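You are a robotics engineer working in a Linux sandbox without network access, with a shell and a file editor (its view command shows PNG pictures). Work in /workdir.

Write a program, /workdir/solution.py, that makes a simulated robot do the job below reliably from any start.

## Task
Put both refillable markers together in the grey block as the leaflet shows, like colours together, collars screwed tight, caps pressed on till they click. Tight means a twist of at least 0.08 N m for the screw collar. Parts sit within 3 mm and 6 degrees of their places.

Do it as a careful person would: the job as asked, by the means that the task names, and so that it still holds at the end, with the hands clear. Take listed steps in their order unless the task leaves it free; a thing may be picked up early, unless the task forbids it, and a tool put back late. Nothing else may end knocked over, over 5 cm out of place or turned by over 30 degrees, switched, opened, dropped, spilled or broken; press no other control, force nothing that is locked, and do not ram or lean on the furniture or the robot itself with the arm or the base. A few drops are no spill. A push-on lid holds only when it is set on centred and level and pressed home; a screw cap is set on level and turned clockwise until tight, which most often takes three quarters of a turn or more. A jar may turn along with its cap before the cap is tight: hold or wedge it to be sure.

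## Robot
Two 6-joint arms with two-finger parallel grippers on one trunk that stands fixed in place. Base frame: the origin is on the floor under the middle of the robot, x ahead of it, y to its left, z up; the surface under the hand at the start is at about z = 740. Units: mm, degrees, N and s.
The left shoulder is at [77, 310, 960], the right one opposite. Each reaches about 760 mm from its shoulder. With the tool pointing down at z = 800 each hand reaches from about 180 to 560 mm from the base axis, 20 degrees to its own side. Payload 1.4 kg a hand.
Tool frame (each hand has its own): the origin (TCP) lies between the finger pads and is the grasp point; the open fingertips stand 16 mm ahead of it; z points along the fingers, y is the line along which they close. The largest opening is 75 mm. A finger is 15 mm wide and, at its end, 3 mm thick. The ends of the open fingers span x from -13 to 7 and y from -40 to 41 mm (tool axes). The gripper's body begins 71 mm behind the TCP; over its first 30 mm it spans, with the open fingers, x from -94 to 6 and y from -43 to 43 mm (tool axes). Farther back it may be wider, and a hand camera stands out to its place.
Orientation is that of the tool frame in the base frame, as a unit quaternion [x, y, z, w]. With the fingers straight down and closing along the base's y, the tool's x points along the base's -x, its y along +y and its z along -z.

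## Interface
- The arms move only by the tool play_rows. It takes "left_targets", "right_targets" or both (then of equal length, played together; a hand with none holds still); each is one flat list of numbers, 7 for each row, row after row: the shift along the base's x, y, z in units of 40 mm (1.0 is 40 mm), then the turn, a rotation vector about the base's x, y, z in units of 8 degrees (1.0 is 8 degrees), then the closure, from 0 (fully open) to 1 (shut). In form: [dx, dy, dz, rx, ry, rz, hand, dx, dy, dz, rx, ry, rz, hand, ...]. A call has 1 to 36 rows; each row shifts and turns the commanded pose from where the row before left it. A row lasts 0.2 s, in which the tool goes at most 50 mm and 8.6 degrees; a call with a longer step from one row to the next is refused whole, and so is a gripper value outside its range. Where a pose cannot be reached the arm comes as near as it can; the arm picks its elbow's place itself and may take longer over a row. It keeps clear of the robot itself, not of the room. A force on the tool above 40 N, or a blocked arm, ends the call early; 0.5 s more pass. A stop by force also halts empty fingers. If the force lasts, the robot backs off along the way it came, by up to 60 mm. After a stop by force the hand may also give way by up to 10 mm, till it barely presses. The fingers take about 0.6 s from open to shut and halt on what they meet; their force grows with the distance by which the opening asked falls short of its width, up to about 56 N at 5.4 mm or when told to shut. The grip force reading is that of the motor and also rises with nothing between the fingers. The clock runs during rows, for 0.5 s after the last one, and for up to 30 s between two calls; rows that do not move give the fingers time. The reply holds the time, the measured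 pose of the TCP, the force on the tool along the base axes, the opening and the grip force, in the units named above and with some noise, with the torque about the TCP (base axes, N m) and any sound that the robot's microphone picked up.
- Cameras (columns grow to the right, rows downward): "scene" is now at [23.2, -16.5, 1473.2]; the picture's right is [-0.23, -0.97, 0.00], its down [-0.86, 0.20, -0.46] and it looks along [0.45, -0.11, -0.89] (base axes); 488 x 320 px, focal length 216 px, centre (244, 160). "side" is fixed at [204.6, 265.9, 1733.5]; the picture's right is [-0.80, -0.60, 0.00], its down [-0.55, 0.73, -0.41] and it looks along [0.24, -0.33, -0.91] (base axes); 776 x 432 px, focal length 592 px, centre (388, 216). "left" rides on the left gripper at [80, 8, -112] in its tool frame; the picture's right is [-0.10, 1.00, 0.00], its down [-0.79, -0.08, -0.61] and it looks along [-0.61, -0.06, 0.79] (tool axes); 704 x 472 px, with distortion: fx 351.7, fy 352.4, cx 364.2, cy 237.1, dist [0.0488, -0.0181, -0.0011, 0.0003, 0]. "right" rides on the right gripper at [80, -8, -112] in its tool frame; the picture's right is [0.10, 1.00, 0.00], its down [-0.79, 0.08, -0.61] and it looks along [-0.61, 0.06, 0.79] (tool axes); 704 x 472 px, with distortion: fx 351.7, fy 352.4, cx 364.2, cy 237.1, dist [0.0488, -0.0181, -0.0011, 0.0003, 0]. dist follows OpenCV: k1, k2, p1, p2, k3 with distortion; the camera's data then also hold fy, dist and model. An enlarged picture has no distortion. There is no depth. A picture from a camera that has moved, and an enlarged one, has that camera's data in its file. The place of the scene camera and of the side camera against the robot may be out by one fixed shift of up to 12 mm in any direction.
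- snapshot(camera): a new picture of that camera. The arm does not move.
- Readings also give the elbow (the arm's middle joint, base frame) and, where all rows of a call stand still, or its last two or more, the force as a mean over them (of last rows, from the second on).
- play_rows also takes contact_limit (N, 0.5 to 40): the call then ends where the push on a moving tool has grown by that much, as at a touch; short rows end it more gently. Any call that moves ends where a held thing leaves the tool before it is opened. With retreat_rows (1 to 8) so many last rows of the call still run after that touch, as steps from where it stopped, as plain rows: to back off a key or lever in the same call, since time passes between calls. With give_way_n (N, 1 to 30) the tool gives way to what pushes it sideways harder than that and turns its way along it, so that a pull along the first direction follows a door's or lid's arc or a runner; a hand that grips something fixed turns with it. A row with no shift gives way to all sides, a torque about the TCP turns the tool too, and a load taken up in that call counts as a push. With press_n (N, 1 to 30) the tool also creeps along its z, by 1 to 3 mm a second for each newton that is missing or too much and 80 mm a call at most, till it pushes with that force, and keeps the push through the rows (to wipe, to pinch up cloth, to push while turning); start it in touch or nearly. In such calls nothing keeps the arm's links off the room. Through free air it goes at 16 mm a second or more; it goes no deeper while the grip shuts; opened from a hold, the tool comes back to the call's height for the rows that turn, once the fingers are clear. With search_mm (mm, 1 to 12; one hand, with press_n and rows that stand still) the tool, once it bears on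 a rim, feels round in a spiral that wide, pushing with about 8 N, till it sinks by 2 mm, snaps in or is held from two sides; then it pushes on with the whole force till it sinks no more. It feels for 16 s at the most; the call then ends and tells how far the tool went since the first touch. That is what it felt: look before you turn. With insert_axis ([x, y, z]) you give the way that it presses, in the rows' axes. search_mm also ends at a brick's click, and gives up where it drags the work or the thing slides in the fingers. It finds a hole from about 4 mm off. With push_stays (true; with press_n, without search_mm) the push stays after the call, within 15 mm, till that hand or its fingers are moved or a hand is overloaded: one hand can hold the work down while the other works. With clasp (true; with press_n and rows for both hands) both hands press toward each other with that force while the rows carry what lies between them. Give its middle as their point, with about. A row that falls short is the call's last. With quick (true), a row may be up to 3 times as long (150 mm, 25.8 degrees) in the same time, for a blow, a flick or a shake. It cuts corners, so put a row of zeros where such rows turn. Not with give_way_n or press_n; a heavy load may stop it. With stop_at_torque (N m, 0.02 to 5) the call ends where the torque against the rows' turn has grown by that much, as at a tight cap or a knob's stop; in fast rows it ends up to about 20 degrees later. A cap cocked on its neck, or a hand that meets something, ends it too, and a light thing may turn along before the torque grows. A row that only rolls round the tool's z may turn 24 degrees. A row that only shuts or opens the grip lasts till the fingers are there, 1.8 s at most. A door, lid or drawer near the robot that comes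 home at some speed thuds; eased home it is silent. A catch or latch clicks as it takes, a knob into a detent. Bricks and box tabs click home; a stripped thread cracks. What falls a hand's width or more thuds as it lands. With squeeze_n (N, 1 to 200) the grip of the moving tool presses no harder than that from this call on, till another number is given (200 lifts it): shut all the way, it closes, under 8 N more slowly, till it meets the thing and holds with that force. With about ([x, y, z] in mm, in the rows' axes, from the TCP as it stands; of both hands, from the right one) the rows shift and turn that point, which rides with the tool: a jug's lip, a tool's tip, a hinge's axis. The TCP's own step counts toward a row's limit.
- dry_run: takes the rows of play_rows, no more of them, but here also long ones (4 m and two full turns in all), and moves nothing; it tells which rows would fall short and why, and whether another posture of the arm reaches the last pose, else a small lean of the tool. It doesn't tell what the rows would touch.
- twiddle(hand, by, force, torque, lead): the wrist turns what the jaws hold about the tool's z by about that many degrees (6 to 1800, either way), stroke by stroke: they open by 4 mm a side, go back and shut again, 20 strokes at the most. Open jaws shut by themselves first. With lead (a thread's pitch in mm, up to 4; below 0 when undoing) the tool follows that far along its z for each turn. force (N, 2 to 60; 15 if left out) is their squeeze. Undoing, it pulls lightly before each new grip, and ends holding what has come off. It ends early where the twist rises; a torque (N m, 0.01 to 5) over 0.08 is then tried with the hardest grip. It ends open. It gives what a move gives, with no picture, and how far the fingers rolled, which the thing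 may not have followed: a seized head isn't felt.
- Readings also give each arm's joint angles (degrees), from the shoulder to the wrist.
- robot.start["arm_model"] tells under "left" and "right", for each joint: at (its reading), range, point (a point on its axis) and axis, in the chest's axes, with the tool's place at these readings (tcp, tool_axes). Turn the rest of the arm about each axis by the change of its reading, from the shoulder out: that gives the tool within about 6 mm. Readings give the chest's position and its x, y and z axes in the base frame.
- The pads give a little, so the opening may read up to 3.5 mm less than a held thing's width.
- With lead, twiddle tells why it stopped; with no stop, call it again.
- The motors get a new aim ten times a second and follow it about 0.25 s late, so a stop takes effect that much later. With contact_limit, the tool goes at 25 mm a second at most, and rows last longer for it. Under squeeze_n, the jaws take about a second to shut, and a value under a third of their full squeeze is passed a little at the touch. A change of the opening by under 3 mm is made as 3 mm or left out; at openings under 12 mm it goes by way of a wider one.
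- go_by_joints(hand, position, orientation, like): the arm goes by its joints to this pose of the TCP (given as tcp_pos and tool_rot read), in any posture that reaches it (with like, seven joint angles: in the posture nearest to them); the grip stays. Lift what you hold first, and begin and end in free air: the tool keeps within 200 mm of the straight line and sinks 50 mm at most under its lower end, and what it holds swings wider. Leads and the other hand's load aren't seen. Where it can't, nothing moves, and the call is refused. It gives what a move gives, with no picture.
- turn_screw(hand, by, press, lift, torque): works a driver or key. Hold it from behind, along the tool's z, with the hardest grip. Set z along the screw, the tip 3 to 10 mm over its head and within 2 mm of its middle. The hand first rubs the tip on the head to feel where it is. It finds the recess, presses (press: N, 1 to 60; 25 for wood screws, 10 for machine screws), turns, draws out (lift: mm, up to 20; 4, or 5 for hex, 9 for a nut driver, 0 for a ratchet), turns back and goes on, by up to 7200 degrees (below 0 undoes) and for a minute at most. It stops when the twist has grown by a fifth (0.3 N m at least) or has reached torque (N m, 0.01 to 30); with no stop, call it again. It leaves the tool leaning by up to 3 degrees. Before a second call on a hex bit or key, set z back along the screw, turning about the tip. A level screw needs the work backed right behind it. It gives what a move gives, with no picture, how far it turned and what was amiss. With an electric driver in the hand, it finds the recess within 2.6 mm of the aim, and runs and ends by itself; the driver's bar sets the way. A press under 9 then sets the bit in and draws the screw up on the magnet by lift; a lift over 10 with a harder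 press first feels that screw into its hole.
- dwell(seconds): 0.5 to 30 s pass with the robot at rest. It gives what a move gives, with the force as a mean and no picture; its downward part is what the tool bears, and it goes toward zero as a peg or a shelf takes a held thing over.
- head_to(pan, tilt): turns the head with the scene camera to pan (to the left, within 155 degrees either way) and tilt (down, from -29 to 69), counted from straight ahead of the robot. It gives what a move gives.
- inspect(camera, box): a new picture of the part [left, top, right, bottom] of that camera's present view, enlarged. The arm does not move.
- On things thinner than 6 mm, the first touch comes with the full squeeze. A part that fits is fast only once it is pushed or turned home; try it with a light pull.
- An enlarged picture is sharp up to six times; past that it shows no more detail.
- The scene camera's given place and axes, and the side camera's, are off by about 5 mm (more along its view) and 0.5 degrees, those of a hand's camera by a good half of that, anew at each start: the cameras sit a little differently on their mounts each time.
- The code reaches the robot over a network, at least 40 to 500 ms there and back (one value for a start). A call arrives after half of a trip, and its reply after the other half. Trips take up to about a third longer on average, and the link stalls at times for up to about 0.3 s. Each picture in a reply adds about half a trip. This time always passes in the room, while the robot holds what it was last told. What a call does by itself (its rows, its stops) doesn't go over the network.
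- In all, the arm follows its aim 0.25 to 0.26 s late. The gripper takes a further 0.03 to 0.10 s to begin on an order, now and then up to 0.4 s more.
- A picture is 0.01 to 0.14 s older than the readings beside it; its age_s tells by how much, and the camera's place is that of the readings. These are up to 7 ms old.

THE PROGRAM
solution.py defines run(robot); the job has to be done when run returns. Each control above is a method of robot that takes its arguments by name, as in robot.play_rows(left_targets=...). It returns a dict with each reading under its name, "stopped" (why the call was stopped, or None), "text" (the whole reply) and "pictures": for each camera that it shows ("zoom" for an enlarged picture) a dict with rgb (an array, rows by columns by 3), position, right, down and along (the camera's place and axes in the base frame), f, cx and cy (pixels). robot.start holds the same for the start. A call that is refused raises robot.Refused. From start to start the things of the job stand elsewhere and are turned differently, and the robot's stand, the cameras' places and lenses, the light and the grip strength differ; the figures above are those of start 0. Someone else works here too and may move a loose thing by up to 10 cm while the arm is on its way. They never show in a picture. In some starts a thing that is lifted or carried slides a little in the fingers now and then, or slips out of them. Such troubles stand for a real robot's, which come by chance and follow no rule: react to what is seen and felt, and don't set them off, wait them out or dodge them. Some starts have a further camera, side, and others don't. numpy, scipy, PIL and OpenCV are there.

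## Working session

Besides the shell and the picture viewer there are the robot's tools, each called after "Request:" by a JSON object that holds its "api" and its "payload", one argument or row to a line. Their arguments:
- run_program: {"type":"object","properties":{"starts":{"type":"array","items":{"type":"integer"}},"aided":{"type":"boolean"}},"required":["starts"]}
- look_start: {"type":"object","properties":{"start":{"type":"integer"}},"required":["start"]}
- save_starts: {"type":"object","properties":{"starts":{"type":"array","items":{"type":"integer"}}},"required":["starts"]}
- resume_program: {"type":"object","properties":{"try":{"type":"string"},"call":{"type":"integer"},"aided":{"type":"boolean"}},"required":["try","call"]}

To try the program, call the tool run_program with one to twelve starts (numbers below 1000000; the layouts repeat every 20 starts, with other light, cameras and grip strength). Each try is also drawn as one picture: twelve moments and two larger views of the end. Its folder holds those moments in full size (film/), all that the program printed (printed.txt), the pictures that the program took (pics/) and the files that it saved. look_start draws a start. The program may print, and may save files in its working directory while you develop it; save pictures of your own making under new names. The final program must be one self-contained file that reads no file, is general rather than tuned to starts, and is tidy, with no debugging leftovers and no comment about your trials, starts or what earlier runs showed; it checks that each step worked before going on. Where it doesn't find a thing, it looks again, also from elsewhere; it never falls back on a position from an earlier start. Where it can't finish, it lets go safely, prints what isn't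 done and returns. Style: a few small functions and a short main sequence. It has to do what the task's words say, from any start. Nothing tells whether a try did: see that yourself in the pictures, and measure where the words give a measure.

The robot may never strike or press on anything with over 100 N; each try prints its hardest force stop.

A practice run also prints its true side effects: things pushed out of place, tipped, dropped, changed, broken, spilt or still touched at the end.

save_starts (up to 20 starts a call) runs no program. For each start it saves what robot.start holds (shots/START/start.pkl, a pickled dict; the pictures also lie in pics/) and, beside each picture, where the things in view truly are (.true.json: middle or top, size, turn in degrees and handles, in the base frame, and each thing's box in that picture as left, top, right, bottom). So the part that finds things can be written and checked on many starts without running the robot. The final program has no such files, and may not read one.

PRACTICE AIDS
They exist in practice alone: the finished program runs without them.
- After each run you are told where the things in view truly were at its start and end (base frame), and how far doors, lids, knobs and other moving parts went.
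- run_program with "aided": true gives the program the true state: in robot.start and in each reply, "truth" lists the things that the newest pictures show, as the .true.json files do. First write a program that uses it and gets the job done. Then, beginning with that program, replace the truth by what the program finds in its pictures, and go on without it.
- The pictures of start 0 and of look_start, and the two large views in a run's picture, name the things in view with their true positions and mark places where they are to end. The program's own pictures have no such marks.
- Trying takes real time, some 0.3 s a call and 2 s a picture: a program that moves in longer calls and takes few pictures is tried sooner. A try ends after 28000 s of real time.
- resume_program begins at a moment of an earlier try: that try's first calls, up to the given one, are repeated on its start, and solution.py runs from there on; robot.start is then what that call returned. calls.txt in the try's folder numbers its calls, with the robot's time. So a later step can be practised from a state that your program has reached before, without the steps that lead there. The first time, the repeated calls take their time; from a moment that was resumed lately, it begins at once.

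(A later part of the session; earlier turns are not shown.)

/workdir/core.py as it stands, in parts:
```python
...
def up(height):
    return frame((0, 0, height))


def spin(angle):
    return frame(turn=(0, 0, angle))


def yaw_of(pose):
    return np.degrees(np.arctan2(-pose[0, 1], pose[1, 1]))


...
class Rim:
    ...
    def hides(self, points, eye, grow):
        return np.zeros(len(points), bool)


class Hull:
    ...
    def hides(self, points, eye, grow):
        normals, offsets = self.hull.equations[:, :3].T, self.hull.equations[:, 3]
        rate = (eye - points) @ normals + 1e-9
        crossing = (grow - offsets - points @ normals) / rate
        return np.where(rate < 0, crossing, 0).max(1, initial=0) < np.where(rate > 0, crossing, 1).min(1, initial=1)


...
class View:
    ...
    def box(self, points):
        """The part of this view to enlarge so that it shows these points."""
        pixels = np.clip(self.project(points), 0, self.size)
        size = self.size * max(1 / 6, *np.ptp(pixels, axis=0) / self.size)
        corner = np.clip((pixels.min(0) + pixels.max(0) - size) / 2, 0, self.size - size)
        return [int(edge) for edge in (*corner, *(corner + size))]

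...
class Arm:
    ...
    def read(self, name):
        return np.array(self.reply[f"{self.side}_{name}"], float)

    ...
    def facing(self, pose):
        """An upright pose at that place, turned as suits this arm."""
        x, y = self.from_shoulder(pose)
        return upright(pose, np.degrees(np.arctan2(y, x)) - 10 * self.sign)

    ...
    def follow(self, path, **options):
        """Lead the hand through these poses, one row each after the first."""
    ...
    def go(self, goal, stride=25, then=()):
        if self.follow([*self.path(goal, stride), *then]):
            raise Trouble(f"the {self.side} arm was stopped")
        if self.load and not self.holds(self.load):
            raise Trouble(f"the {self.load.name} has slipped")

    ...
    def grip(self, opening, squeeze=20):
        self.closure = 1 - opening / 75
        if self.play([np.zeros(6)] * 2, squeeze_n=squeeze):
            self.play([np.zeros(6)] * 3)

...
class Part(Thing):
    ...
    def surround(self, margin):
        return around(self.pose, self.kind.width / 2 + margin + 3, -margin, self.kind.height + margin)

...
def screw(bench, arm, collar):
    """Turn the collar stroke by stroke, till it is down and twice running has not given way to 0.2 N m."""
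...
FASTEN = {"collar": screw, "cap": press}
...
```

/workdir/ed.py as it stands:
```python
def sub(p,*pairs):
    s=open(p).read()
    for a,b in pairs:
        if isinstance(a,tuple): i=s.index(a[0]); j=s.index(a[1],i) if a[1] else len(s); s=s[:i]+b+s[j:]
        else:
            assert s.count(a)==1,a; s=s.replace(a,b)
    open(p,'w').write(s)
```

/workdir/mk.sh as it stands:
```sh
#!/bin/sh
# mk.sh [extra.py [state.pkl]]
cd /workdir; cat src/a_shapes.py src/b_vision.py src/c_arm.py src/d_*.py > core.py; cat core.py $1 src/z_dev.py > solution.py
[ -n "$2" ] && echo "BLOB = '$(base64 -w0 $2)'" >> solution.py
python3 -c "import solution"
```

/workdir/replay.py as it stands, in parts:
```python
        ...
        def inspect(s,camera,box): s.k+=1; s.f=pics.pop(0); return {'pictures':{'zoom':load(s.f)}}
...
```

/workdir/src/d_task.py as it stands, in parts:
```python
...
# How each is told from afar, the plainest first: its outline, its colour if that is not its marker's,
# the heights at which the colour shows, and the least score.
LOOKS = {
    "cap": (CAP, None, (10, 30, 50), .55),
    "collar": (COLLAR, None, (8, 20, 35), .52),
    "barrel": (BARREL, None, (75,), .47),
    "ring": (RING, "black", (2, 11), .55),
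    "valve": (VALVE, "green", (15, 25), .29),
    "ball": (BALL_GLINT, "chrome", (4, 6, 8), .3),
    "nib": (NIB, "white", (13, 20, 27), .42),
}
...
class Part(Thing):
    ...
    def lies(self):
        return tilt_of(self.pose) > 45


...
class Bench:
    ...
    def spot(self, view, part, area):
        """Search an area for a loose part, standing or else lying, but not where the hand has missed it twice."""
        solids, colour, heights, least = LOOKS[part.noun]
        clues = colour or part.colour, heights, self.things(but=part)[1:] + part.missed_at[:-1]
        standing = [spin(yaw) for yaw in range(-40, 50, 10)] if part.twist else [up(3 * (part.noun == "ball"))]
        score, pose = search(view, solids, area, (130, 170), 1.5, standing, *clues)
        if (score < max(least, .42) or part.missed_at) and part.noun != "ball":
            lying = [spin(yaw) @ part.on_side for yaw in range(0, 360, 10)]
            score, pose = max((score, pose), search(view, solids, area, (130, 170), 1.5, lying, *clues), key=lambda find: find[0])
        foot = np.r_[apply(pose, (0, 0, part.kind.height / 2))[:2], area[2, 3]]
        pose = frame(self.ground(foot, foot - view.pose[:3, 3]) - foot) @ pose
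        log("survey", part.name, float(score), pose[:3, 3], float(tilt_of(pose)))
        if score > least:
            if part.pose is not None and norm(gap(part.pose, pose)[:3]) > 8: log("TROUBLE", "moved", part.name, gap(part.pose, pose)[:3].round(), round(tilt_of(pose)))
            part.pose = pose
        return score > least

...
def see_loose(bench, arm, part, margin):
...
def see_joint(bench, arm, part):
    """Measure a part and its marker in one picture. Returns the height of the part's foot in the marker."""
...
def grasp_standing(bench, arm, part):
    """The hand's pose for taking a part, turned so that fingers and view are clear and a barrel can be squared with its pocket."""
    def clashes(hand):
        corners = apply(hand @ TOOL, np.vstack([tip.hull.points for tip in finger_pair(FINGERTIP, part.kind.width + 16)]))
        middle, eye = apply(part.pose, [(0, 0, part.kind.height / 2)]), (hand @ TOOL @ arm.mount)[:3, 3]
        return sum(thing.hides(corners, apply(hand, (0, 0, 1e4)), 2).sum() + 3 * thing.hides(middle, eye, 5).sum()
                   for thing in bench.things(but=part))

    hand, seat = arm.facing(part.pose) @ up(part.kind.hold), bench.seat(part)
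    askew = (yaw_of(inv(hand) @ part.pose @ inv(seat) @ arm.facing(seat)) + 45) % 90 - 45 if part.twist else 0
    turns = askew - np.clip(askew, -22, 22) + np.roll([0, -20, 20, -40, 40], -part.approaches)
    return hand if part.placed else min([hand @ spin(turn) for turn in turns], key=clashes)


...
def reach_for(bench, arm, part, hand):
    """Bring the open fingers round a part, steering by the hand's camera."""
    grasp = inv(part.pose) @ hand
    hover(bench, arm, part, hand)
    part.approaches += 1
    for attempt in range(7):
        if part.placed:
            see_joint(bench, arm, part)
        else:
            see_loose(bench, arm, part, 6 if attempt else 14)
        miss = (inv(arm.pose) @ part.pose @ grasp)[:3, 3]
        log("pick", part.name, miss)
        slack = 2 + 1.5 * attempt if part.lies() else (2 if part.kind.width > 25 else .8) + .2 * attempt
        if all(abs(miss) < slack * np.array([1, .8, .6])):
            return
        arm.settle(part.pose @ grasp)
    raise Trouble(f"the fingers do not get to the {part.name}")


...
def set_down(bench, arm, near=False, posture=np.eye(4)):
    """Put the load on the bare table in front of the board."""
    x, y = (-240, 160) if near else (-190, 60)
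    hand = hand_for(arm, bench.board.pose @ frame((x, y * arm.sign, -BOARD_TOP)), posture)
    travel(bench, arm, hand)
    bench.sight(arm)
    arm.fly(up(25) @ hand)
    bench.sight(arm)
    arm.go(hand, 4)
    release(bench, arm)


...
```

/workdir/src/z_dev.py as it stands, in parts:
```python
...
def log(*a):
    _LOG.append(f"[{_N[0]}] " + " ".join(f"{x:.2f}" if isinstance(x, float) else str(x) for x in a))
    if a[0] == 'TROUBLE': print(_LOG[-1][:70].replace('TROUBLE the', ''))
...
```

```bash
cd /workdir && cat src/a_shapes.py src/b_vision.py src/z_dev.py
```

```text
"""Put two refillable markers together in the filling block, in the leaflet's order.

Everything is found by laying the outlines of known shapes on the edges in the pictures.
The head camera finds board, block and parts. Each hand's camera then tells where that hand
truly is, how a part sits in its fingers, and how far the part is from its seat.
Units are mm, degrees and N. A pose is a 4 x 4 matrix; a part's origin is the middle of its foot.
"""
from collections import namedtuple
from itertools import product

import cv2
import numpy as np
from numpy.linalg import inv, norm, solve
from scipy.spatial import ConvexHull
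from scipy.spatial.transform import Rotation


class Trouble(Exception):
    """A step did not work."""


# ---------------------------------------------------------------- poses

def frame(place=(0, 0, 0), turn=(0, 0, 0)):
    pose = np.eye(4)
    pose[:3, :3] = cv2.Rodrigues(np.radians(np.array(turn, float)))[0]
    pose[:3, 3] = place
    return pose


def apply(pose, points):
    return np.asarray(points, float) @ pose[:3, :3].T + pose[:3, 3]


def gap(start, end):
    """Shift and turn from one pose to another, along the base axes."""
    turn = Rotation.from_matrix(end[:3, :3] @ start[:3, :3].T).as_rotvec(degrees=True)
    return np.r_[end[:3, 3] - start[:3, 3], turn]


def moved(pose, step):
    """The pose after a shift and a turn about its own origin, along the base axes."""
    return frame(pose[:3, 3] + step[:3], step[3:]) @ frame(-pose[:3, 3]) @ pose


def up(height):
    return frame((0, 0, height))


def spin(angle):
    return frame(turn=(0, 0, angle))


def yaw_of(pose):
    return np.degrees(np.arctan2(-pose[0, 1], pose[1, 1]))


def tilt_of(pose):
    return np.degrees(np.arccos(np.clip(pose[2, 2], -1, 1)))


def upright(pose, yaw=None):
    return frame(pose[:3, 3], (0, 0, yaw_of(pose) if yaw is None else yaw))


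# ---------------------------------------------------------------- shapes

def line(a, b, step):
    """Points along an edge, with their tangents."""
    count = max(2, int(norm(b - a) / step))
    return a + (np.arange(count)[:, None] + .5) / count * (b - a), np.tile((b - a) / norm(b - a), (count, 1))


class Rim:
    """A level rectangle that shows as an edge and hides nothing."""

    def __init__(self, centre, half_x, half_y, step):
        corners = centre + np.array([(1, 1, 0), (1, -1, 0), (-1, -1, 0), (-1, 1, 0)]) * (half_x, half_y, 0.)
        self.sides = [line(corners[i - 1], corners[i], step) for i in range(4)]

    def edges(self, eye):
        return self.sides

    def hides(self, points, eye, grow):
        return np.zeros(len(points), bool)


class Hull:
    """A convex solid, given by its corners."""

    def __init__(self, corners, step):
        self.hull, self.step = ConvexHull(list(corners)), step

    def edges(self, eye):
        hull = self.hull
        facing = hull.equations @ np.r_[eye, 1] > 0
        return [line(*hull.points[np.delete(hull.simplices[face], side)], self.step)
                for face, side in np.argwhere(facing[:, None] & ~facing[hull.neighbors])]

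    def hides(self, points, eye, grow):
        normals, offsets = self.hull.equations[:, :3].T, self.hull.equations[:, 3]
        rate = (eye - points) @ normals + 1e-9
        crossing = (grow - offsets - points @ normals) / rate
        return np.where(rate < 0, crossing, 0).max(1, initial=0) < np.where(rate > 0, crossing, 1).min(1, initial=1)


class Lathe:
    """A solid of revolution: its profile and the circles that show on it, as (radius, height)."""

    def __init__(self, profile, circles=()):
        self.r, self.z = np.array([(0, profile[0][1]), *profile, (0, profile[-1][1])], float).T
        self.circles = circles

    def edges(self, eye):
        def at(radius, angle, height):
            angle = angle + np.arctan2(eye[1], eye[0])
            return np.stack([radius * np.cos(angle), radius * np.sin(angle), height + 0 * angle], -1)

        r, z, dr, dz = self.r, self.z, np.diff(self.r), np.diff(self.z)
        around = np.linspace(0, 2 * np.pi, 72, endpoint=False)
        swing, level = np.hypot(*eye[:2]) * dz, r[:-1] * dz + dr * (eye[2] - z[:-1])
        facing = swing[:, None] * np.cos(around) > level[:, None]
        arcs = [(radius, around, height) for radius, height in self.circles]
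        arcs += [(r[i], around[facing[i - 1] != facing[i]], z[i])
                 for i in range(1, len(dr)) if dr[i - 1] * dz[i] > dz[i - 1] * dr[i]]
        flanks = [line(at(r[i], angle, z[i]), at(r[i + 1], angle, z[i + 1]), 1.)
                  for i in np.flatnonzero(abs(level) < swing)
                  for angle in np.arccos(level[i] / swing[i]) * np.array([-1, 1])]
        return flanks + [(at(*arc), at(1, arc[1] + np.pi / 2, 0)) for arc in arcs]

    def hides(self, points, eye, grow):
        ray = eye - points + 1e-9
        nearest = -(points * ray)[:, :2].sum(1) / (ray[:, :2] ** 2).sum(1)
        hidden = np.zeros(len(points), bool)
        for i in np.flatnonzero(np.diff(self.z) > .3):
            ends = np.sort(((self.z[i:i + 2] + (-grow, grow))[:, None] - points[:, 2]) / ray[:, 2], 0)
            along = np.clip(nearest, np.maximum(ends[0], 0), ends[1])
            x, y, z = (points + along[:, None] * ray).T
            hidden |= (along >= 0) & (along < 1) & (np.hypot(x, y) < np.interp(z, self.z[i:i + 2], self.r[i:i + 2]) + grow)
        return hidden


class Thing:
    """Some solids at a pose. Edges of other things are not trusted within its halo."""

    def __init__(self, solids, pose=None, halo=-.3):
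        self.solids, self.pose, self.halo = solids, pose, halo

    def hides(self, points, eye, grow):
        back = inv(self.pose)
        return np.any([solid.hides(apply(back, points), apply(back, eye), grow) for solid in self.solids], 0)

    def edges(self, eye, others=()):
        """Edge points that the eye sees, with their tangents."""
        local = apply(inv(self.pose), eye)
        points, tangents = map(np.vstack, zip(*[edge for solid in self.solids for edge in solid.edges(local)]))
        points, tangents = apply(self.pose, points), tangents @ self.pose[:3, :3].T
        seen = ~self.hides(points, eye, -.08)
        for other in others:
            if other is not self:
                seen &= ~other.hides(points, eye, other.halo)
        return points[seen], tangents[seen]


FINGERTIP = [(16, -2.6, 1.3, 2.5), (15.5, -3.3, .15, 3), (-1.7, -18.8, .15, 6), (-11, -28.2, .3, 7.7)]
SHANK = [(-9.5, -28, .3, 7.5), (-33, -52, 2.5, 18), (-71, -90, 6, 34), (-100, -90, 6, 34)]


def finger_pair(sections, opening):
    """A piece of both fingers in the tool frame. A section is (z, least x, inner y, outer y)."""
    return [Hull([(x, side * (opening / 2 + y), z) for z, far, *faces in sections for x in (far, 7.5) for y in faces], .6)
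            for side in (1, -1)]


# ---------------------------------------------------------------- the kit

TABLE_Z, BOARD_TOP = 740, 10
HALF_BOARD, HALF_BLOCK = (115, 270), (34.9, 84.9)
BOARD = [Rim((0, 0, 0), *HALF_BOARD, 8)]
POCKETS = {"orange": 45, "blue": -45}
POCKET_FLOOR, BLOCK_TOP = 9, 24
BLOCK = [Hull(product(*np.outer(HALF_BLOCK, (-1, 1)), (2, BLOCK_TOP)), 3),
         *[Rim((0, y, BLOCK_TOP), 16.7, 16.7, 2) for y in POCKETS.values()]]

THREAD = [(radius, 72.5 + 3 * turn + rise) for turn in range(4) for radius, rise in ((10, -1.4), (11, 0))]
BARREL = [Hull(product((-15.7, 15.7), (-15.7, 15.7), (.3, 15.7)), 1.5),
          Lathe([(16, 16), (16, 69), (15, 70), (10, 70), *THREAD, (10.25, 84)], [(16.1, 24.8), (16.1, 60.8), (9.15, 84)])]
BALL, BALL_GLINT = [[Lathe([(r * np.sin(a), 6 - r * np.cos(a)) for a in np.linspace(.15, 3, 11)])] for r in (6, 4.5)]
BALL_CUP = [Lathe([(8, -4), (8, 1.8), (7.7, 2.15)], [(8, 1.8)])]
VALVE = [Lathe([(6.5, 0), (7.75, 1.2), (7.75, 18), (10.5, 18), (10.5, 20), (7, 20), (7, 29.8), (5.8, 31)], [(10.5, 20), (5.8, 31)])]
RING = [Lathe([(10.1, 0), (10.5, .4), (10.5, 9.6), (10.1, 10)])]
COLLAR = [Lathe([(13.75, 0), (13.75, 29), (9.25, 33), (9.25, 42)], [(9.25, 42), (7.35, 42)])]
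NIB = [Lathe([(5, 0), (6, 1), (6, 25), (5.75, 27), (5.2, 29), (3.95, 31), (2.5, 32.3), (1, 33)])]
CAP = [Lathe([(16.75, 0), (16.75, 63), (15, 65)], [(15, 65)])]


# ---------------------------------------------------------------- pictures

class View:
    """A picture without distortion, with the pose that its camera is believed to have."""

    def __init__(self, picture, pose=None):
        self.rgb, self.f = picture["rgb"], picture["f"]
        self.size = np.array(self.rgb.shape[1::-1])
        self.centre = np.array([picture["cx"], picture["cy"]]) - .5
        if "dist" in picture:
            lens = np.array([[self.f, 0, self.centre[0]], [0, picture["fy"], self.centre[1]], [0, 0, 1]])
            ideal = np.array([[self.f, 0, self.centre[0]], [0, self.f, self.centre[1]], [0, 0, 1]])
            self.rgb = cv2.undistort(self.rgb, lens, np.array(picture["dist"]), None, ideal)
        self.light = cv2.GaussianBlur(np.float32(255 * (self.rgb / 255) ** 1.5), (0, 0), 1.)
        self.read = frame(picture["position"])
        axes = np.array([picture[axis] for axis in ("right", "down", "along")]).T
        self.read[:3, :3] = Rotation.from_matrix(axes).as_matrix()
        self.pose = self.read if pose is None else pose

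    def project(self, points):
        local = apply(inv(self.pose), points)
        return self.centre + self.f * local[..., :2] / np.maximum(local[..., 2:], 1)

    def box(self, points):
        """The part of this view to enlarge so that it shows these points."""
        pixels = np.clip(self.project(points), 0, self.size)
        size = self.size * max(1 / 6, *np.ptp(pixels, axis=0) / self.size)
        corner = np.clip((pixels.min(0) + pixels.max(0) - size) / 2, 0, self.size - size)
        return [int(edge) for edge in (*corner, *(corner + size))]

    def outline(self, things, others=(), margin=5):
        """The things' edge points in view, their pixels and the edges' normals there."""
        points, tangents = map(np.vstack, zip(*[thing.edges(self.pose[:3, 3], others) for thing in things]))
        pixels = self.project(points)
        along = self.project(points + .01 * tangents) - pixels
        normals = along[:, ::-1] * (1, -1) / (norm(along, axis=1, keepdims=True) + 1e-12)
        inside = np.all((pixels > margin) & (pixels < self.size - 1 - margin), 1)
        return points[inside], pixels[inside], normals[inside]

    def slopes(self, place, normals, count):
        """How far outline points go along their normals for each of the numbers that place them."""
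        start, *others = [self.project(place(step)) for step in .01 * np.eye(count + 1, count, -1)]
        return ((others - start) * normals).sum(2).T / .01

    def edge_field(self, blur):
        """For each pixel, how clear an edge it lies on, as a vector at twice the angle of the edge's normal."""
        dx, dy = (cv2.Sobel(self.light, cv2.CV_32F, *order) / 4 for order in ((1, 0), (0, 1)))
        field = np.dstack([(dx * dx - dy * dy).sum(2), (2 * dx * dy).sum(2)])
        field = cv2.GaussianBlur(field / ((dx * dx + dy * dy).sum(2) + 300)[..., None], (0, 0), blur)
        field[[0, -1]] = field[:, [0, -1]] = 0
        return field

    def nearest_edges(self, pixels, normals, reach):
        """For each point: how far along its normal the best edge lies, and how clear it is (0 to 1)."""
        across = pixels[:, None] + np.arange(-reach - 2, reach + 3)[:, None] * normals[:, None]
        along = (normals[:, ::-1] * (1, -1))[:, None]
        colours = np.mean([sample(self.light, across + k * along) for k in (-1.5, 0, 1.5)], 0)
        strength = norm(colours[:, 2:] - colours[:, :-2], axis=2)
        middle = strength[:, 1:-1]
        peak = (middle >= strength[:, :-2]) & (middle > strength[:, 2:])
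        best = (peak * middle / (middle + 25) * np.exp(-.7 * np.linspace(-1, 1, 2 * reach + 1) ** 2)).argmax(1)
        rows = np.arange(len(pixels))
        a, b, c = (strength[rows, best + k] for k in range(3))
        fraction = np.clip(.5 * (a - c) / np.minimum(a - 2 * b + c, -1e-6), -.5, .5)
        return best - reach + fraction, peak[rows, best] * b ** 2 / (b ** 2 + 60)

    def mask(self, colour):
        """The pixels that show this colour; all of them for None."""
        r, g, b = cv2.split(cv2.blur(self.rgb, (5, 5)) + 5.)
        glints = cv2.cornerMinEigenVal(np.log(np.float32(self.rgb[..., 0]) + 20), 7) > .017
        shade, grey = g / np.percentile(g, 75), (b > .73 * r) & (b < 1.35 * r)
        return {"orange": (r > 1.35 * g) & (r > 1.7 * b), "blue": (b > 1.35 * r) & (b > r + 35),
                "green": (g > 1.25 * r) & (g > 1.15 * b), "black": shade < .55, "white": grey & ~glints & (shade > .55),
                "chrome": grey & glints & (shade > .4), None: g > 0}[colour]


def sample(image, pixels):
    return cv2.remap(image, np.float32(pixels), None, cv2.INTER_LINEAR, borderMode=cv2.BORDER_REPLICATE)


def scores(field, outlines, normals):
    """How well each of some outlines, all with these normals, lies on edges."""
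    angle = 2 * np.arctan2(normals[:, 1], normals[:, 0])
    found = sample(field, outlines)
    return (found[..., 0] @ np.cos(angle) + found[..., 1] @ np.sin(angle)) / len(normals)


def rough_offsets(view, outlines, normals, reach):
    """How far along its normals the first outline is from the best of all, each tried at every shift within reach."""
    stride = 1 + reach / 12
    field, some = view.edge_field(.6 * stride + .5), slice(None, None, 1 + len(normals) // 160)
    shifts = np.mgrid[-reach:reach + .1:stride, -reach:reach + .1:stride].reshape(2, -1).T[:, None]
    outlines = outlines - (outlines - outlines[0]).mean(1, keepdims=True)
    found = np.array([scores(field, outline[some] + shifts, normals[some]) for outline in outlines])
    best, shift = np.unravel_index(found.argmax(), found.shape)
    return ((outlines[best] + shifts[shift] - outlines[0]) * normals).sum(1)


def fit(view, things, others, pivot, spread, wide, squash=0):
    """Move things together till their outlines lie on the picture's edges, after a wide search if asked.

    spread is how far they may have shifted and turned in the pivot's axes, and how far the last may have slid
    along its own axis; squash is by about how many percent they are flattened along the pivot's y.
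    Returns the share of the outline that lies on edges, and the things' poses.
    """
    def poses(x):
        motion = pivot @ frame(x[:3], x[3:6]) @ np.diag([1, 1 - x[7] / 100, 1, 1]) @ inv(pivot)
        return [motion @ thing.pose @ up(x[6] * (thing is things[-1])) for thing in things]

    def place(step):
        return np.vstack([apply(pose @ inv(thing.pose), own[0]) for pose, thing, own in zip(poses(x + step), trial, outlines)])

    x, spread = np.r_[np.zeros(7), squash], np.r_[np.r_[spread, 0][:7], squash] + .01
    others = [other for other in others if other not in things]
    per_mm, random = view.f / norm(pivot[:3, 3] - view.pose[:3, 3]), np.random.default_rng(0)
    for share, window in [(1, 1000), (.6, 1000), (.3, 1000)] * wide + [(0, window) for window in (12, 9, 7, 5, 3, 2, 2)[wide:]]:
        trial = [Thing(thing.solids, pose) for thing, pose in zip(things, poses(x))]
        outlines = [view.outline([thing], others + trial) for thing in trial]
        _, pixels, normals = map(np.vstack, zip(*outlines))
        if len(pixels) < 15:
            return 0., poses(0 * x)
        if share:
            draws = view.project([place(draw * spread) for draw in (0, *random.normal(0, share, (60, 8)))])
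            offsets, clarity = rough_offsets(view, draws, normals, 2 + 2.5 * share * per_mm * max(spread[:3])), 1.
        else:
            offsets, clarity = view.nearest_edges(pixels, normals, window)
        step, slopes, stiffness = np.zeros(8), view.slopes(place, normals, 8), len(pixels) / 15 / spread ** 2
        for scale in (1, .6, .4, .3, .3):
            weighted = slopes.T * clarity / (1 + ((offsets - slopes @ step) / (scale * window)) ** 2) ** 2
            step = solve(weighted @ slopes + np.diag(stiffness), weighted @ offsets - stiffness * x)
        x += step
    return np.mean((clarity > .3) & (abs(offsets - slopes @ step) < 1.2 + .05 * per_mm)), poses(np.r_[x[:7], 0])


def search(view, solids, area, span, step, postures, colour=None, heights=(0,), others=()):
    """Slide a shape in each posture over a level area; return the best score of its outline and the pose there.

    Its axis has to show the colour at these heights, and the others must not hide the last of them.
    """
    field, best = view.edge_field(.3), (0., area)
    mask = view.mask(colour) & (cv2.blur(norm(field, axis=2), (41, 41)) > .03)
    grid = np.mgrid[-span[0]:span[0] + .1:step, -span[1]:span[1] + .1:step, 0:1].reshape(3, -1).T @ area[:3, :3].T
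    for pose in area @ np.array(postures):
        shifts = grid
        for spot in apply(pose, np.outer(heights, (0, 0, 1))):
            x, y = np.clip(np.rint(view.project(spot + shifts)), 0, view.size - 1).astype(int).T
            shifts = shifts[mask[y, x]]
        for other in others:
            shifts = shifts[~other.hides(spot + shifts, view.pose[:3, 3], 1)]
        points, _, normals = view.outline([Thing(solids, pose)], margin=-np.inf)
        points, normals = points[::1 + len(points) // 90], normals[::1 + len(points) // 90]
        for first in range(0, len(shifts), 2000):
            found = scores(field, view.project(points + shifts[first:first + 2000, None]), normals)
            if found.max() > best[0]:
                best = found.max(), frame(shifts[first + found.argmax()]) @ pose
    return best


# ================= development only
import pickle as _pk, traceback as _tb, os as _os, sys as _sys
np.set_printoptions(suppress=True, precision=2, linewidth=220)
_LOG, _N, _ROWS = [], [0], []
def log(*a):
    _LOG.append(f"[{_N[0]}] " + " ".join(f"{x:.2f}" if isinstance(x, float) else str(x) for x in a))
    if a[0] == 'TROUBLE': print(_LOG[-1][:70].replace('TROUBLE the', ''))
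_fit = fit
_K = [0]
def fit(view, things, others, pivot, spread, reach, squash=0):
    q, P = _fit(view, things, others, pivot, spread, reach, squash); M = P[0] @ inv(things[0].pose)
    name = getattr(things[0], 'name', 'board' if things[0].solids is BOARD else 'thing').replace(' ', '_') + ('+' if len(things) > 1 else '')
    log("  far" if reach else "  fit", name, "q", float(q), "d", gap(np.eye(4), inv(pivot) @ M @ pivot), "at", (M @ pivot)[:3, 3])
    keep = view.__dict__.get('_last') == name and reach and view._near is not None and q < view._near + .1 / len(things) * (view._near > .65)
    view._near = None if reach else q
    if DRAW and not keep:
        tr = [Thing(t.solids, p) for t, p in zip(things, P)]
        im = view.__dict__.setdefault('_im', view.rgb[..., ::-1].copy())
        if view.__dict__.get('_last') == name: im[:] = view.rgb[..., ::-1]
        view._last = name
        for p in view.outline(tr, [o for o in others if o not in things] + tr)[1]:
            cv2.circle(im, tuple(int(c) for c in p * 16), 12, (255, 0, 255) if q > .55 else (0, 0, 255), -1, 16, 4)
        cv2.imwrite(f"o{_N[0]:03d}.jpg", im)
    return q, P
class _Robot:
    def __init__(s, r): s._r = r; s.start = r.start; s.Refused = r.Refused; _ROWS.append((0, 'start', {}, dict(r.start)))
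    def __getattr__(s, n):
        def call(**k):
            r = getattr(s._r, n)(**k); _N[0] += 1
            for h in ('left', 'right'):
                if h + '_targets' in k:
                    rows = np.reshape(k[h + '_targets'], (-1, 7))
                    snd = [l for l in r['text'].split('\n') if l and not l.startswith(('left', 'right', 'time', 'chest', 'head'))]
                    log("    ", h[0], len(rows), (rows[:, :6].sum(0) * ROW).round(1), {a: b for a, b in k.items() if 'targets' not in a} or '', 't', r['time'], 'F', r[h + '_wrist_force'], 'M', r[h + '_moment'], 'op', r[h + '_opening'], r[h + '_grasp_force'], r['stopped'] or '', snd or '')
                    _ROWS.append((_N[0], h, k, {a: b for a, b in r.items() if a != 'pictures'}))
            if r.get('truth'): _ROWS.append((_N[0], 'truth', k, r['truth']))
            return r
        return call
_run = run
DRAW = True
def run(robot):
    try: _run(_Robot(robot))
    except Exception:
        log(_tb.format_exc()); print(_tb.format_exc()[-500:])
    open('log.txt', 'w').write('\n'.join(_LOG) + '\n'); _pk.dump(_ROWS, open('rows.pkl', 'wb'))

def save(bench):
    arms = [{k: v for k, v in a.__dict__.items() if k in ('aim', 'closure', 'usual', 'clicked', 'errors', 'doubt', 'mount', 'jaws', 'hold', 'model', 'chest')} | dict(load=a.load and a.load.name, cam={k: v for k, v in a.camera.__dict__.items() if k in ('f', 'size', 'centre')}) for a in bench.arms.values()]
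    st = dict(arms=arms, board=bench.board.pose, block=bench.block.pose, parts=[(p.pose, p.placed, p.done) for p in bench.parts], head={k: v for k, v in bench.head.__dict__.items() if k in ('f', 'size', 'centre', 'pose', 'read')}, n=_N[0])
    _pk.dump(st, open(f'state{_N[0]}.pkl', 'wb')); log('saved')
def restore(robot, blob):
    import base64
    st = _pk.loads(base64.b64decode(blob)); b = Bench.__new__(Bench); b.robot = robot; _N[0] = st['n']
    b.board, b.block = Thing(BOARD, st['board']), Thing(BLOCK, st['block'])
    b.parts = [Part(colour, noun) for noun in KINDS for colour in POCKETS]
    for p, v in zip(b.parts, st['parts']): p.pose, p.placed, p.done = v
    b.head = View.__new__(View); b.head.__dict__.update(st['head']); b.arms = {}
    for side, d in zip(('left', 'right'), st['arms']):
        a = Arm.__new__(Arm); a.__dict__.update(d); a.robot, a.side, a.reply, a.sign = robot, side, robot.start, 1 if side == 'left' else -1
        if side + '_tcp_pos' not in a.reply: a.reply = robot.dwell(seconds=.5)
        a.camera = View.__new__(View); a.camera.__dict__.update(d['cam']); a.load = next((p for p in b.parts if p.name == d['load']), None)
        a.note(a.read_tool()); b.arms['orange' if side == 'left' else 'blue'] = a
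    return b
```

```bash
cd /workdir && mkdir -p bak/src_031 && cp src/*.py bak/src_031/ && python3 - <<'EOF'
from ed import sub
sub('src/d_task.py',
('''# the heights at which the colour shows, and the least score.''','''# the heights at which the colour shows, the score that leaves no doubt that it stands, and the least score.'''),
('''(10, 30, 50), .55)''','''(10, 30, 50), .55, .5)'''),
('''(8, 20, 35), .52)''','''(8, 20, 35), .52, .47)'''),
('''(75,), .47)''','''(75,), .47, .4)'''),
('''(2, 11), .55)''','''(2, 11), .55, .55)'''),
('''(15, 25), .29)''','''(15, 25), .42, .29)'''),
('''(4, 6, 8), .3)''','''(4, 6, 8), .3, .3)'''),
('''(13, 20, 27), .42)''','''(13, 20, 27), .42, .42)'''),
('''solids, colour, heights, least = LOOKS''','''solids, colour, heights, plain, least = LOOKS'''),
('''(score < max(least, .42) or''','''(score < plain or'''),
('''    for attempt in range(7):
        if part.placed:
            see_joint(bench, arm, part)
        else:
            see_loose(bench, arm, part, 6 if attempt else 14)
''','''    ease = 3.5 if part.lies() else 2.5 if part.kind.width > 25 else 1
    for attempt, slack in enumerate((.8, 1, 1.2, 1.5, 2.2, 3.5, 6)):
        if part.placed:
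            see_joint(bench, arm, part)
        else:
            see_loose(bench, arm, part, 6 if attempt else 14)
'''),
('''        slack = 2 + 1.5 * attempt if part.lies() else (2 if part.kind.width > 25 else .8) + .2 * attempt
        if all(abs(miss) < slack * np''','''        if all(abs(miss) < ease * slack * np'''),
('''+ 3 * thing.hides(middle''','''+ 10 * thing.hides(middle'''),
('''[0, -20, 20, -40, 40]''','''[0, -20, 20, -40, 40, -60, 60]'''),
('''(-240, 160) if near''','''(-265, 180) if near'''),
)
EOF
grep -n "roll(\[0" -B8 -A2 src/d_task.py; cat src/x4.py; ls runs 2>/dev/null | tail -3; ls
```

```text
255-    def clashes(hand):
256-        corners = apply(hand @ TOOL, np.vstack([tip.hull.points for tip in finger_pair(FINGERTIP, part.kind.width + 16)]))
257-        middle, eye = apply(part.pose, [(0, 0, part.kind.height / 2)]), (hand @ TOOL @ arm.mount)[:3, 3]
258-        return sum(thing.hides(corners, apply(hand, (0, 0, 1e4)), 2).sum() + 10 * thing.hides(middle, eye, 5).sum()
259-                   for thing in bench.things(but=part))
260-
261-    hand, seat = arm.facing(part.pose) @ up(part.kind.hold), bench.seat(part)
262-    askew = (yaw_of(inv(hand) @ part.pose @ inv(seat) @ arm.facing(seat)) + 45) % 90 - 45 if part.twist else 0
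263:    turns = askew - np.clip(askew, -22, 22) + np.roll([0, -20, 20, -40, 40, -60, 60], -part.approaches)
264-    return hand if part.placed else min([hand @ spin(turn) for turn in turns], key=clashes)
265-


def run(robot):
    bench = Bench(robot)
    rnd = np.random.default_rng(int(robot.start["pictures"]["scene"]["rgb"].sum()) % 9999)
    for arm in bench.arms:
        arm.fly(rest(arm))
    bench.find_board()
    for colour in POCKETS:
        bench.find_parts(colour)
    for arm in bench.arms:
        calibrate(bench, arm)
    save(bench)
    for part in bench.parts[2:] + bench.parts[:2]:
        arm = bench.arms[POCKETS[part.colour] < 0]
        try:
            pick(bench, arm, part)
        except Trouble as t:
            print(t); arm.load = None; arm.grip(50); travel(bench, arm, rest(arm)); continue
        goal = hand_for(bench, arm, (0, 0, max(84, part.kind.mouth) + 15))
        top = up(goal[2, 3] - arm.pose[2, 3]) @ arm.pose
        where = rnd.uniform(0, 1) < .35
        if not where: arm.fly(top)
        way = gap(arm.pose, top if where else goal); n = 1 + int(norm(way[:3]) / 25); k = rnd.integers(1, n)
        rows = [float(x) for i in range(min(n, k + 2)) for x in (*way / n / ROW, arm.closure if i < k else 1 - (part.kind.width + 6) / 75)]
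        arm.reply = robot.play_rows(**{f"{arm.side}_targets": rows}); arm.load = None; arm.note(arm.read_tool()); arm.aim = arm.tool
        at = arm.pose[:3, 3].round(); part.pose = frame((0, 0, 700))
        arm.grip(40); arm.fly(up(930 - arm.pose[2, 3]) @ arm.pose); arm.fly(rest(arm))
        for y in (170, -170): bench.head_view(bench.head, around(bench.board.pose @ frame((0, y, 0)), 140, 0, 80))
        robot.snapshot(camera="scene")
        log("DROP", part.name, "lift" if where else "transit", at)
030_start105
030_start108
030_start110
bak
base.py
core.py
ed.py
ev.py
fin.py
geo.py
hd.py
kin.py
lg.sh
mk.sh
mont.py
n1.pkl
n2.pkl
o0
o1
ov.py
pics
rec.py
rec0.pkl
rec1.pkl
reg.pkl
replay.py
runs
s1.pkl
s2.pkl
shape.py
shots
sn.py
solution.py
src
st.py
st2.py
start0
t1.py
t1.txt
t10.py
t11.py
t12.py
t13.py
t14.py
t15.py
t16.py
t17.py
t18.py
t19.py
t2.py
t20.py
t21.py
t22.py
t23.py
t24.py
t25.py
t26.py
t27.py
t28.py
t29.py
t3.py
t30.py
t31.py
t32.py
t33.py
t34.py
t35.py
t36.py
t37.py
t38.py
t39.py
t4.py
t5.py
t6.py
t7.py
t8.py
t9.py
ta.txt
tb.txt
tc.txt
tr.py
vis.py
```

```bash
cd /workdir && cat > src/x6.py <<'EOF'


def measured_screw(bench, arm, collar):
    screw(bench, arm, collar)
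    def hand(turn):
        return up(-1.5) @ arm.facing(collar.pose @ up(collar.kind.hold)) @ spin(10 * arm.sign + turn)
    for gripped in (False, True):
        arm.go(hand(22), 6); arm.go(hand(10), 2)
        if gripped: arm.grip(0, 15)
        out = []
        for a in range(10, -16, -2):
            arm.follow([hand(a)] * 3)
            r = bench.robot.inspect(camera=arm.side, box=arm.camera.box(collar.surround(30)))
            t = {x['name']: x for x in r.get('truth') or []}
            y = [round(v['yaw'], 1) for k, v in t.items() if collar.colour in k and ('collar' in k or 'barrel' in k)]
            out.append((a, round(float(yaw_of(arm.tool)), 1), float(arm.read('moment')[2]), y))
        log('TWIST', collar.name, gripped, out)
        arm.grip(41)


FASTEN["collar"] = measured_screw
EOF
./mk.sh src/x6.py
```

```text
(no output)
```

Request:
{"api": "run_program", "payload": {
  "starts": [103,114],
  "aided": true
}}

```text
start 103: the program ran to its end; ended at 1229 s after 844 calls; force stops 0; side effects: none; picture: runs/031_start103/film.png
truly, at the start (base frame, mm): marker barrel middle [610.0, 135.0, 792.0], turned -90.0 degrees; mixing ball middle [470.0, 230.0, 760.0], turned -90.0 degrees; paint valve middle [470.0, 130.0, 765.0], turned -90.0 degrees; foam ring middle [535.0, 205.0, 755.0], turned -90.0 degrees; felt nib middle [470.0, 180.0, 767.0], turned -90.0 degrees; marker barrel middle [610.0, -135.0, 792.0], turned -90.0 degrees; mixing ball middle [470.0, -230.0, 760.0], turned -90.0 degrees; paint valve middle [470.0, -130.0, 765.0], turned -90.0 degrees; foam ring middle [535.0, -205.0, 755.0], turned -90.0 degrees; felt nib middle [470.0, -180.0, 767.0], turned -90.0 degrees; screw collar middle [537.0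, 135.0, 771.0], turned -90.0 degrees; marker cap middle [610.0, 210.0, 782.0], turned -90.0 degrees; screw collar middle [537.0, -135.0, 771.0], turned -90.0 degrees; marker cap middle [610.0, -210.0, 782.0], turned -90.0 degrees
truly, at the end (base frame, mm): marker barrel middle [541.0, 45.0, 801.0], turned -90.0 degrees; mixing ball middle [540.0, 43.0, 781.0], turned -60.0 degrees; paint valve middle [541.0, 44.0, 840.0], turned -99.0 degrees; foam ring middle [541.0, 44.0, 850.0], turned -115.0 degrees; felt nib middle [541.0, 45.0, 873.0], turned -94.0 degrees; marker barrel middle [540.0, -44.0, 801.0], turned -91.0 degrees; paint valve middle [540.0, -44.0, 840.0], turned -90.0 degrees; foam ring middle [541.0, -44.0, 850.0], turned -76.0 degrees; felt nib middle [541.0, -44.0, 873.0], turned -76.0 degrees; screw collar middle [541.0, 45.0, 850.0], turned -82.0 degrees; marker cap middle [541.0, 45.0, 862.0], turned -111.0 degrees; screw collar middle [540.0, -44.0, 850.0], turned -81.0 degrees; marker cap middle [540.0, -44.0, 862.0], turned -70.0 degrees; filling block middle [540.0, 0.0, 762.0], turned -90.0 degrees; marker ware board middle [540.0, 0.0, 749.0], turned -90.0 degrees
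Trouble: the orange collar is not where it was
[313] TROUBLE moved orange collar [73. 14.  0.] 0
[671] TROUBLE moved orange cap [-9.  9.  0.] 0
Both markers are put together.

start 114: the program ran to its end; ended at 1386 s after 870 calls; force stops 0; side effects: none; picture: runs/031_start114/film.png
truly, at the start (base frame, mm): marker barrel middle [610.0, 135.0, 792.0], turned -90.0 degrees; mixing ball middle [470.0, 230.0, 760.0], turned -90.0 degrees; paint valve middle [470.0, 130.0, 765.0], turned -90.0 degrees; foam ring middle [535.0, 205.0, 755.0], turned -90.0 degrees; felt nib middle [470.0, 180.0, 767.0], turned -90.0 degrees; marker barrel middle [610.0, -135.0, 792.0], turned -90.0 degrees; mixing ball middle [470.0, -230.0, 760.0], turned -90.0 degrees; paint valve middle [470.0, -130.0, 765.0], turned -90.0 degrees; foam ring middle [535.0, -205.0, 755.0], turned -90.0 degrees; felt nib middle [470.0, -180.0, 767.0], turned -90.0 degrees; screw collar middle [537.0, 135.0, 771.0], turned -90.0 degrees; marker cap middle [610.0, 210.0, 782.0], turned -90.0 degrees; screw collar middle [537.0, -135.0, 771.0], turned -90.0 degrees; marker cap middle [610.0, -210.0, 782.0], turned -90.0 degrees
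truly, at the end (base frame, mm): marker barrel middle [541.0, 44.0, 801.0], turned -90.0 degrees; mixing ball middle [543.0, 44.0, 781.0], turned -118.0 degrees; paint valve middle [541.0, 44.0, 840.0], turned -89.0 degrees; foam ring middle [540.0, 44.0, 850.0], turned -95.0 degrees; felt nib middle [541.0, 44.0, 873.0], turned -107.0 degrees; marker barrel middle [541.0, -45.0, 801.0], turned -91.0 degrees; paint valve middle [541.0, -45.0, 840.0], turned -114.0 degrees; foam ring middle [541.0, -45.0, 850.0], turned -75.0 degrees; felt nib middle [541.0, -44.0, 873.0], turned -70.0 degrees; screw collar middle [541.0, 44.0, 850.0], turned -99.0 degrees; marker cap middle [541.0, 44.0, 862.0], turned -112.0 degrees; screw collar middle [541.0, -45.0, 850.0], turned -82.0 degrees; marker cap middle [541.0, -45.0, 862.0], turned -71.0 degrees; filling block middle [541.0, 0.0, 762.0], turned -90.0 degrees; marker ware board middle [541.0, 0.0, 749.0], turned -90.0 degrees
Both markers are put together.
```

```bash
cd /workdir; grep -h TWIST runs/031_start*/log.txt | sed 's/np.float64//g'; grep -h stroke runs/031_start103/log.txt | cut -c1-170 | tail -24; ls runs/031_start103 | grep -v '^o[0-9]' | head -30
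```

```text
[458] TWIST orange collar False [(10, -21.6, 0.03, []), (8, -23.5, -0.01, []), (6, -25.9, 0.01, []), (4, -27.8, 0.0, []), (2, -29.9, 0.04, []), (0, -31.6, -0.01, []), (-2, -33.9, 0.05, []), (-4, -35.8, 0.04, []), (-6, -38.0, 0.01, []), (-8, -40.0, 0.04, []), (-10, -41.7, -0.01, []), (-12, -43.9, 0.01, []), (-14, -45.9, 0.06, [])]
[488] TWIST orange collar True [(10, -21.9, 0.07, []), (8, -23.7, 0.06, []), (6, -25.2, 0.12, []), (4, -26.5, 0.27, []), (2, -28.3, 0.33, []), (0, -30.0, 0.3, []), (-2, -32.5, 0.28, []), (-4, -34.6, 0.24, []), (-6, -36.4, 0.24, []), (-8, -39.1, 0.15, []), (-10, -40.7, 0.15, []), (-12, -43.0, 0.16, []), (-14, -44.3, 0.28, [])]
[635] TWIST blue collar False [(10, 37.6, 0.02, []), (8, 35.6, 0.01, []), (6, 33.8, -0.01, []), (4, 31.5, 0.01, []), (2, 29.8, 0.05, []), (0, 27.5, 0.04, []), (-2, 25.4, 0.03, []), (-4, 23.7, 0.04, []), (-6, 21.5, 0.02, []), (-8, 19.9, 0.01, []), (-10, 17.6, -0.01, []), (-12, 15.8, 0.02, []), (-14, 13.7, 0.01, [])]
[665] TWIST blue collar True [(10, 37.6, -0.03, []), (8, 35.9, 0.04, []), (6, 34.8, 0.24, []), (4, 32.8, 0.26, []), (2, 30.8, 0.21, []), (0, 28.7, 0.2, []), (-2, 26.7, 0.22, []), (-4, 24.4, 0.15, []), (-6, 22.6, 0.14, []), (-8, 20.6, 0.2, []), (-10, 19.3, 0.28, []), (-12, 17.2, 0.27, []), (-14, 15.1, 0.34, [])]
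[488] TWIST orange collar False [(10, -23.8, 0.03, []), (8, -25.6, 0.04, []), (6, -27.7, 0.02, []), (4, -29.7, 0.01, []), (2, -31.5, 0.04, []), (0, -33.6, 0.0, []), (-2, -35.5, 0.05, []), (-4, -37.5, 0.03, []), (-6, -39.5, 0.03, []), (-8, -41.7, 0.04, []), (-10, -43.7, -0.01, []), (-12, -45.5, 0.03, []), (-14, -47.6, 0.02, [])]
[518] TWIST orange collar True [(10, -23.8, 0.04, []), (8, -25.4, 0.02, []), (6, -27.2, 0.15, []), (4, -28.5, 0.18, []), (2, -30.5, 0.27, []), (0, -32.1, 0.35, []), (-2, -33.7, 0.43, []), (-4, -35.4, 0.45, []), (-6, -37.5, 0.43, []), (-8, -39.3, 0.4, []), (-10, -41.9, 0.39, []), (-12, -43.7, 0.36, []), (-14, -46.2, 0.35, [])]
[669] TWIST blue collar False [(10, 44.2, 0.03, []), (8, 42.1, 0.04, []), (6, 40.2, 0.01, []), (4, 38.5, -0.01, []), (2, 36.0, 0.03, []), (0, 34.3, 0.03, []), (-2, 32.1, 0.04, []), (-4, 30.1, 0.02, []), (-6, 28.3, 0.0, []), (-8, 26.1, 0.02, []), (-10, 24.1, 0.01, []), (-12, 22.2, 0.02, []), (-14, 20.2, 0.04, [])]
[699] TWIST blue collar True [(10, 44.0, 0.0, []), (8, 42.2, 0.02, []), (6, 40.5, 0.04, []), (4, 39.4, 0.25, []), (2, 37.5, 0.25, []), (0, 35.8, 0.27, []), (-2, 33.3, 0.24, []), (-4, 30.8, 0.15, []), (-6, 29.1, 0.16, []), (-8, 27.2, 0.21, []), (-10, 25.7, 0.35, []), (-12, 23.7, 0.34, []), (-14, 22.1, 0.34, [])]
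[393] stroke None -65.73 [-0.01 -0.08  0.04] [-6.5  2.2  0.5] [  1.23   0.06  -0.46  -0.09  -0.22 -37.93]
[398] stroke None -65.62 [-0.04 -0.04  0.05] [-4.   1.1 -0.7] [  1.56   0.29   0.35  -0.18  -0.42 -37.7 ]
[403] stroke None -65.81 [ 0.02 -0.08  0.07] [-6.   2.1 -1.3] [  1.56   0.69   0.02  -0.23  -0.33 -37.96]
[408] stroke None -65.49 [ 0.02 -0.04  0.05] [-3.1  0.8  0.2] [  1.15   0.82   0.07   0.17  -0.37 -37.64]
[413] stroke None -65.71 [0.03 0.02 0.07] [ 5.8 -3.   2.1] [  1.77  -0.17   1.18  -0.47  -0.61 -37.91]
[418] stroke None -65.69 [ 0.01 -0.05  0.05] [-7.   3.2  0.6] [  2.21   0.68   0.88  -0.37  -0.26 -37.81]
[423] stroke stopped in row 8 (left hand): the torque grew by the amount asked; the commanded pose is now the measured one -25.73 [ 0.02 -0.01  0.  ] [ 1.7 -1.2  0.7] [ 2
[428] stroke stopped in row 4 (left hand): the torque grew by the amount asked; the commanded pose is now the measured one 7.42 [-0.07 -0.06 -0.01] [-3.4  2.4 -0.6] [ 0.9
[530] stroke None -9.75 [ 0.02 -0.06  0.06] [-5.2 -3.8 -0.5] [  0.78  -0.3   -2.68   0.07  -0.07 -37.6 ]
[535] stroke None -10.03 [ 0.05 -0.02  0.07] [-5.1 -4.3 -0.2] [  1.2   -0.14  -2.59  -0.05  -0.21 -37.84]
[540] stroke None -9.54 [ 0.07 -0.07  0.05] [-3.6 -2.8  0.2] [  0.62   0.48  -3.03   0.42  -0.21 -37.35]
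[545] stroke None -9.93 [ 0.01 -0.03  0.05] [-4.9 -4.6  0.9] [  1.8    0.11  -1.99  -0.    -0.57 -37.78]
[550] stroke None -9.80 [-0.03  0.    0.05] [ 4.1  3.4 -1.3] [  0.95   1.06  -3.55   0.3    0.1  -37.59]
[555] stroke None -9.49 [ 0.04 -0.06  0.07] [-3.9 -3.7 -0.1] [  1.1    0.17  -3.22   0.17  -0.27 -37.3 ]
[560] stroke None -9.79 [ 0.04 -0.02  0.07] [-4.5 -2.6  0.3] [  1.23   0.7   -3.69   0.32  -0.   -37.61]
[565] stroke None -9.82 [ 0.02 -0.02  0.06] [ 1.   0.  -0.4] [  1.56   0.16  -3.59   0.24  -0.14 -37.7 ]
[570] stroke None -9.69 [ 0.02 -0.01  0.09] [-2.6 -3.1  1.1] [  1.04   0.03  -4.54   0.35  -0.25 -37.56]
[575] stroke None -9.65 [-0.01  0.14  0.08] [5.6 3.9 1.7] [  1.32   0.37  -3.96   0.51  -0.44 -37.5 ]
[580] stroke None -9.65 [0.01 0.04 0.08] [4.  2.7 0.8] [  1.18   0.6   -3.53   0.45  -0.2  -37.46]
[585] stroke None -9.75 [ 0.02 -0.01  0.03] [-5.3 -4.   0.1] [  1.15   0.3   -4.48   0.08  -0.06 -37.58]
[590] stroke None -9.71 [-0.05  0.06  0.04] [5.2 3.6 1.5] [  1.62  -0.21  -4.86   0.3   -0.49 -37.56]
[595] stroke None -9.43 [-0.05 -0.07  0.07] [-5.9 -4.6 -1. ] [  1.12   0.38  -5.41   0.36  -0.11 -37.24]
[600] stroke stopped in row 7 (right hand): the torque grew by the amount asked; the commanded pose is now the measured one 37.60 [ 0.02 -0.05 -0.03] [-3.1 -0.8 -0.3] [ 1
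[605] stroke stopped in row 5 (right hand): the torque grew by the amount asked; the commanded pose is now the measured one 51.44 [-0.02 -0.05  0.01] [-4.2 -1.4  0.1] [ 2
calls.txt
film
film.png
log.txt
pics
printed.txt
rows.pkl
solution.py
state121.pkl
state148.pkl
state175.pkl
state207.pkl
state239.pkl
state272.pkl
state302.pkl
state308.pkl
state493.pkl
state670.pkl
state706.pkl
state744.pkl
state79.pkl
state794.pkl
state844.pkl
```

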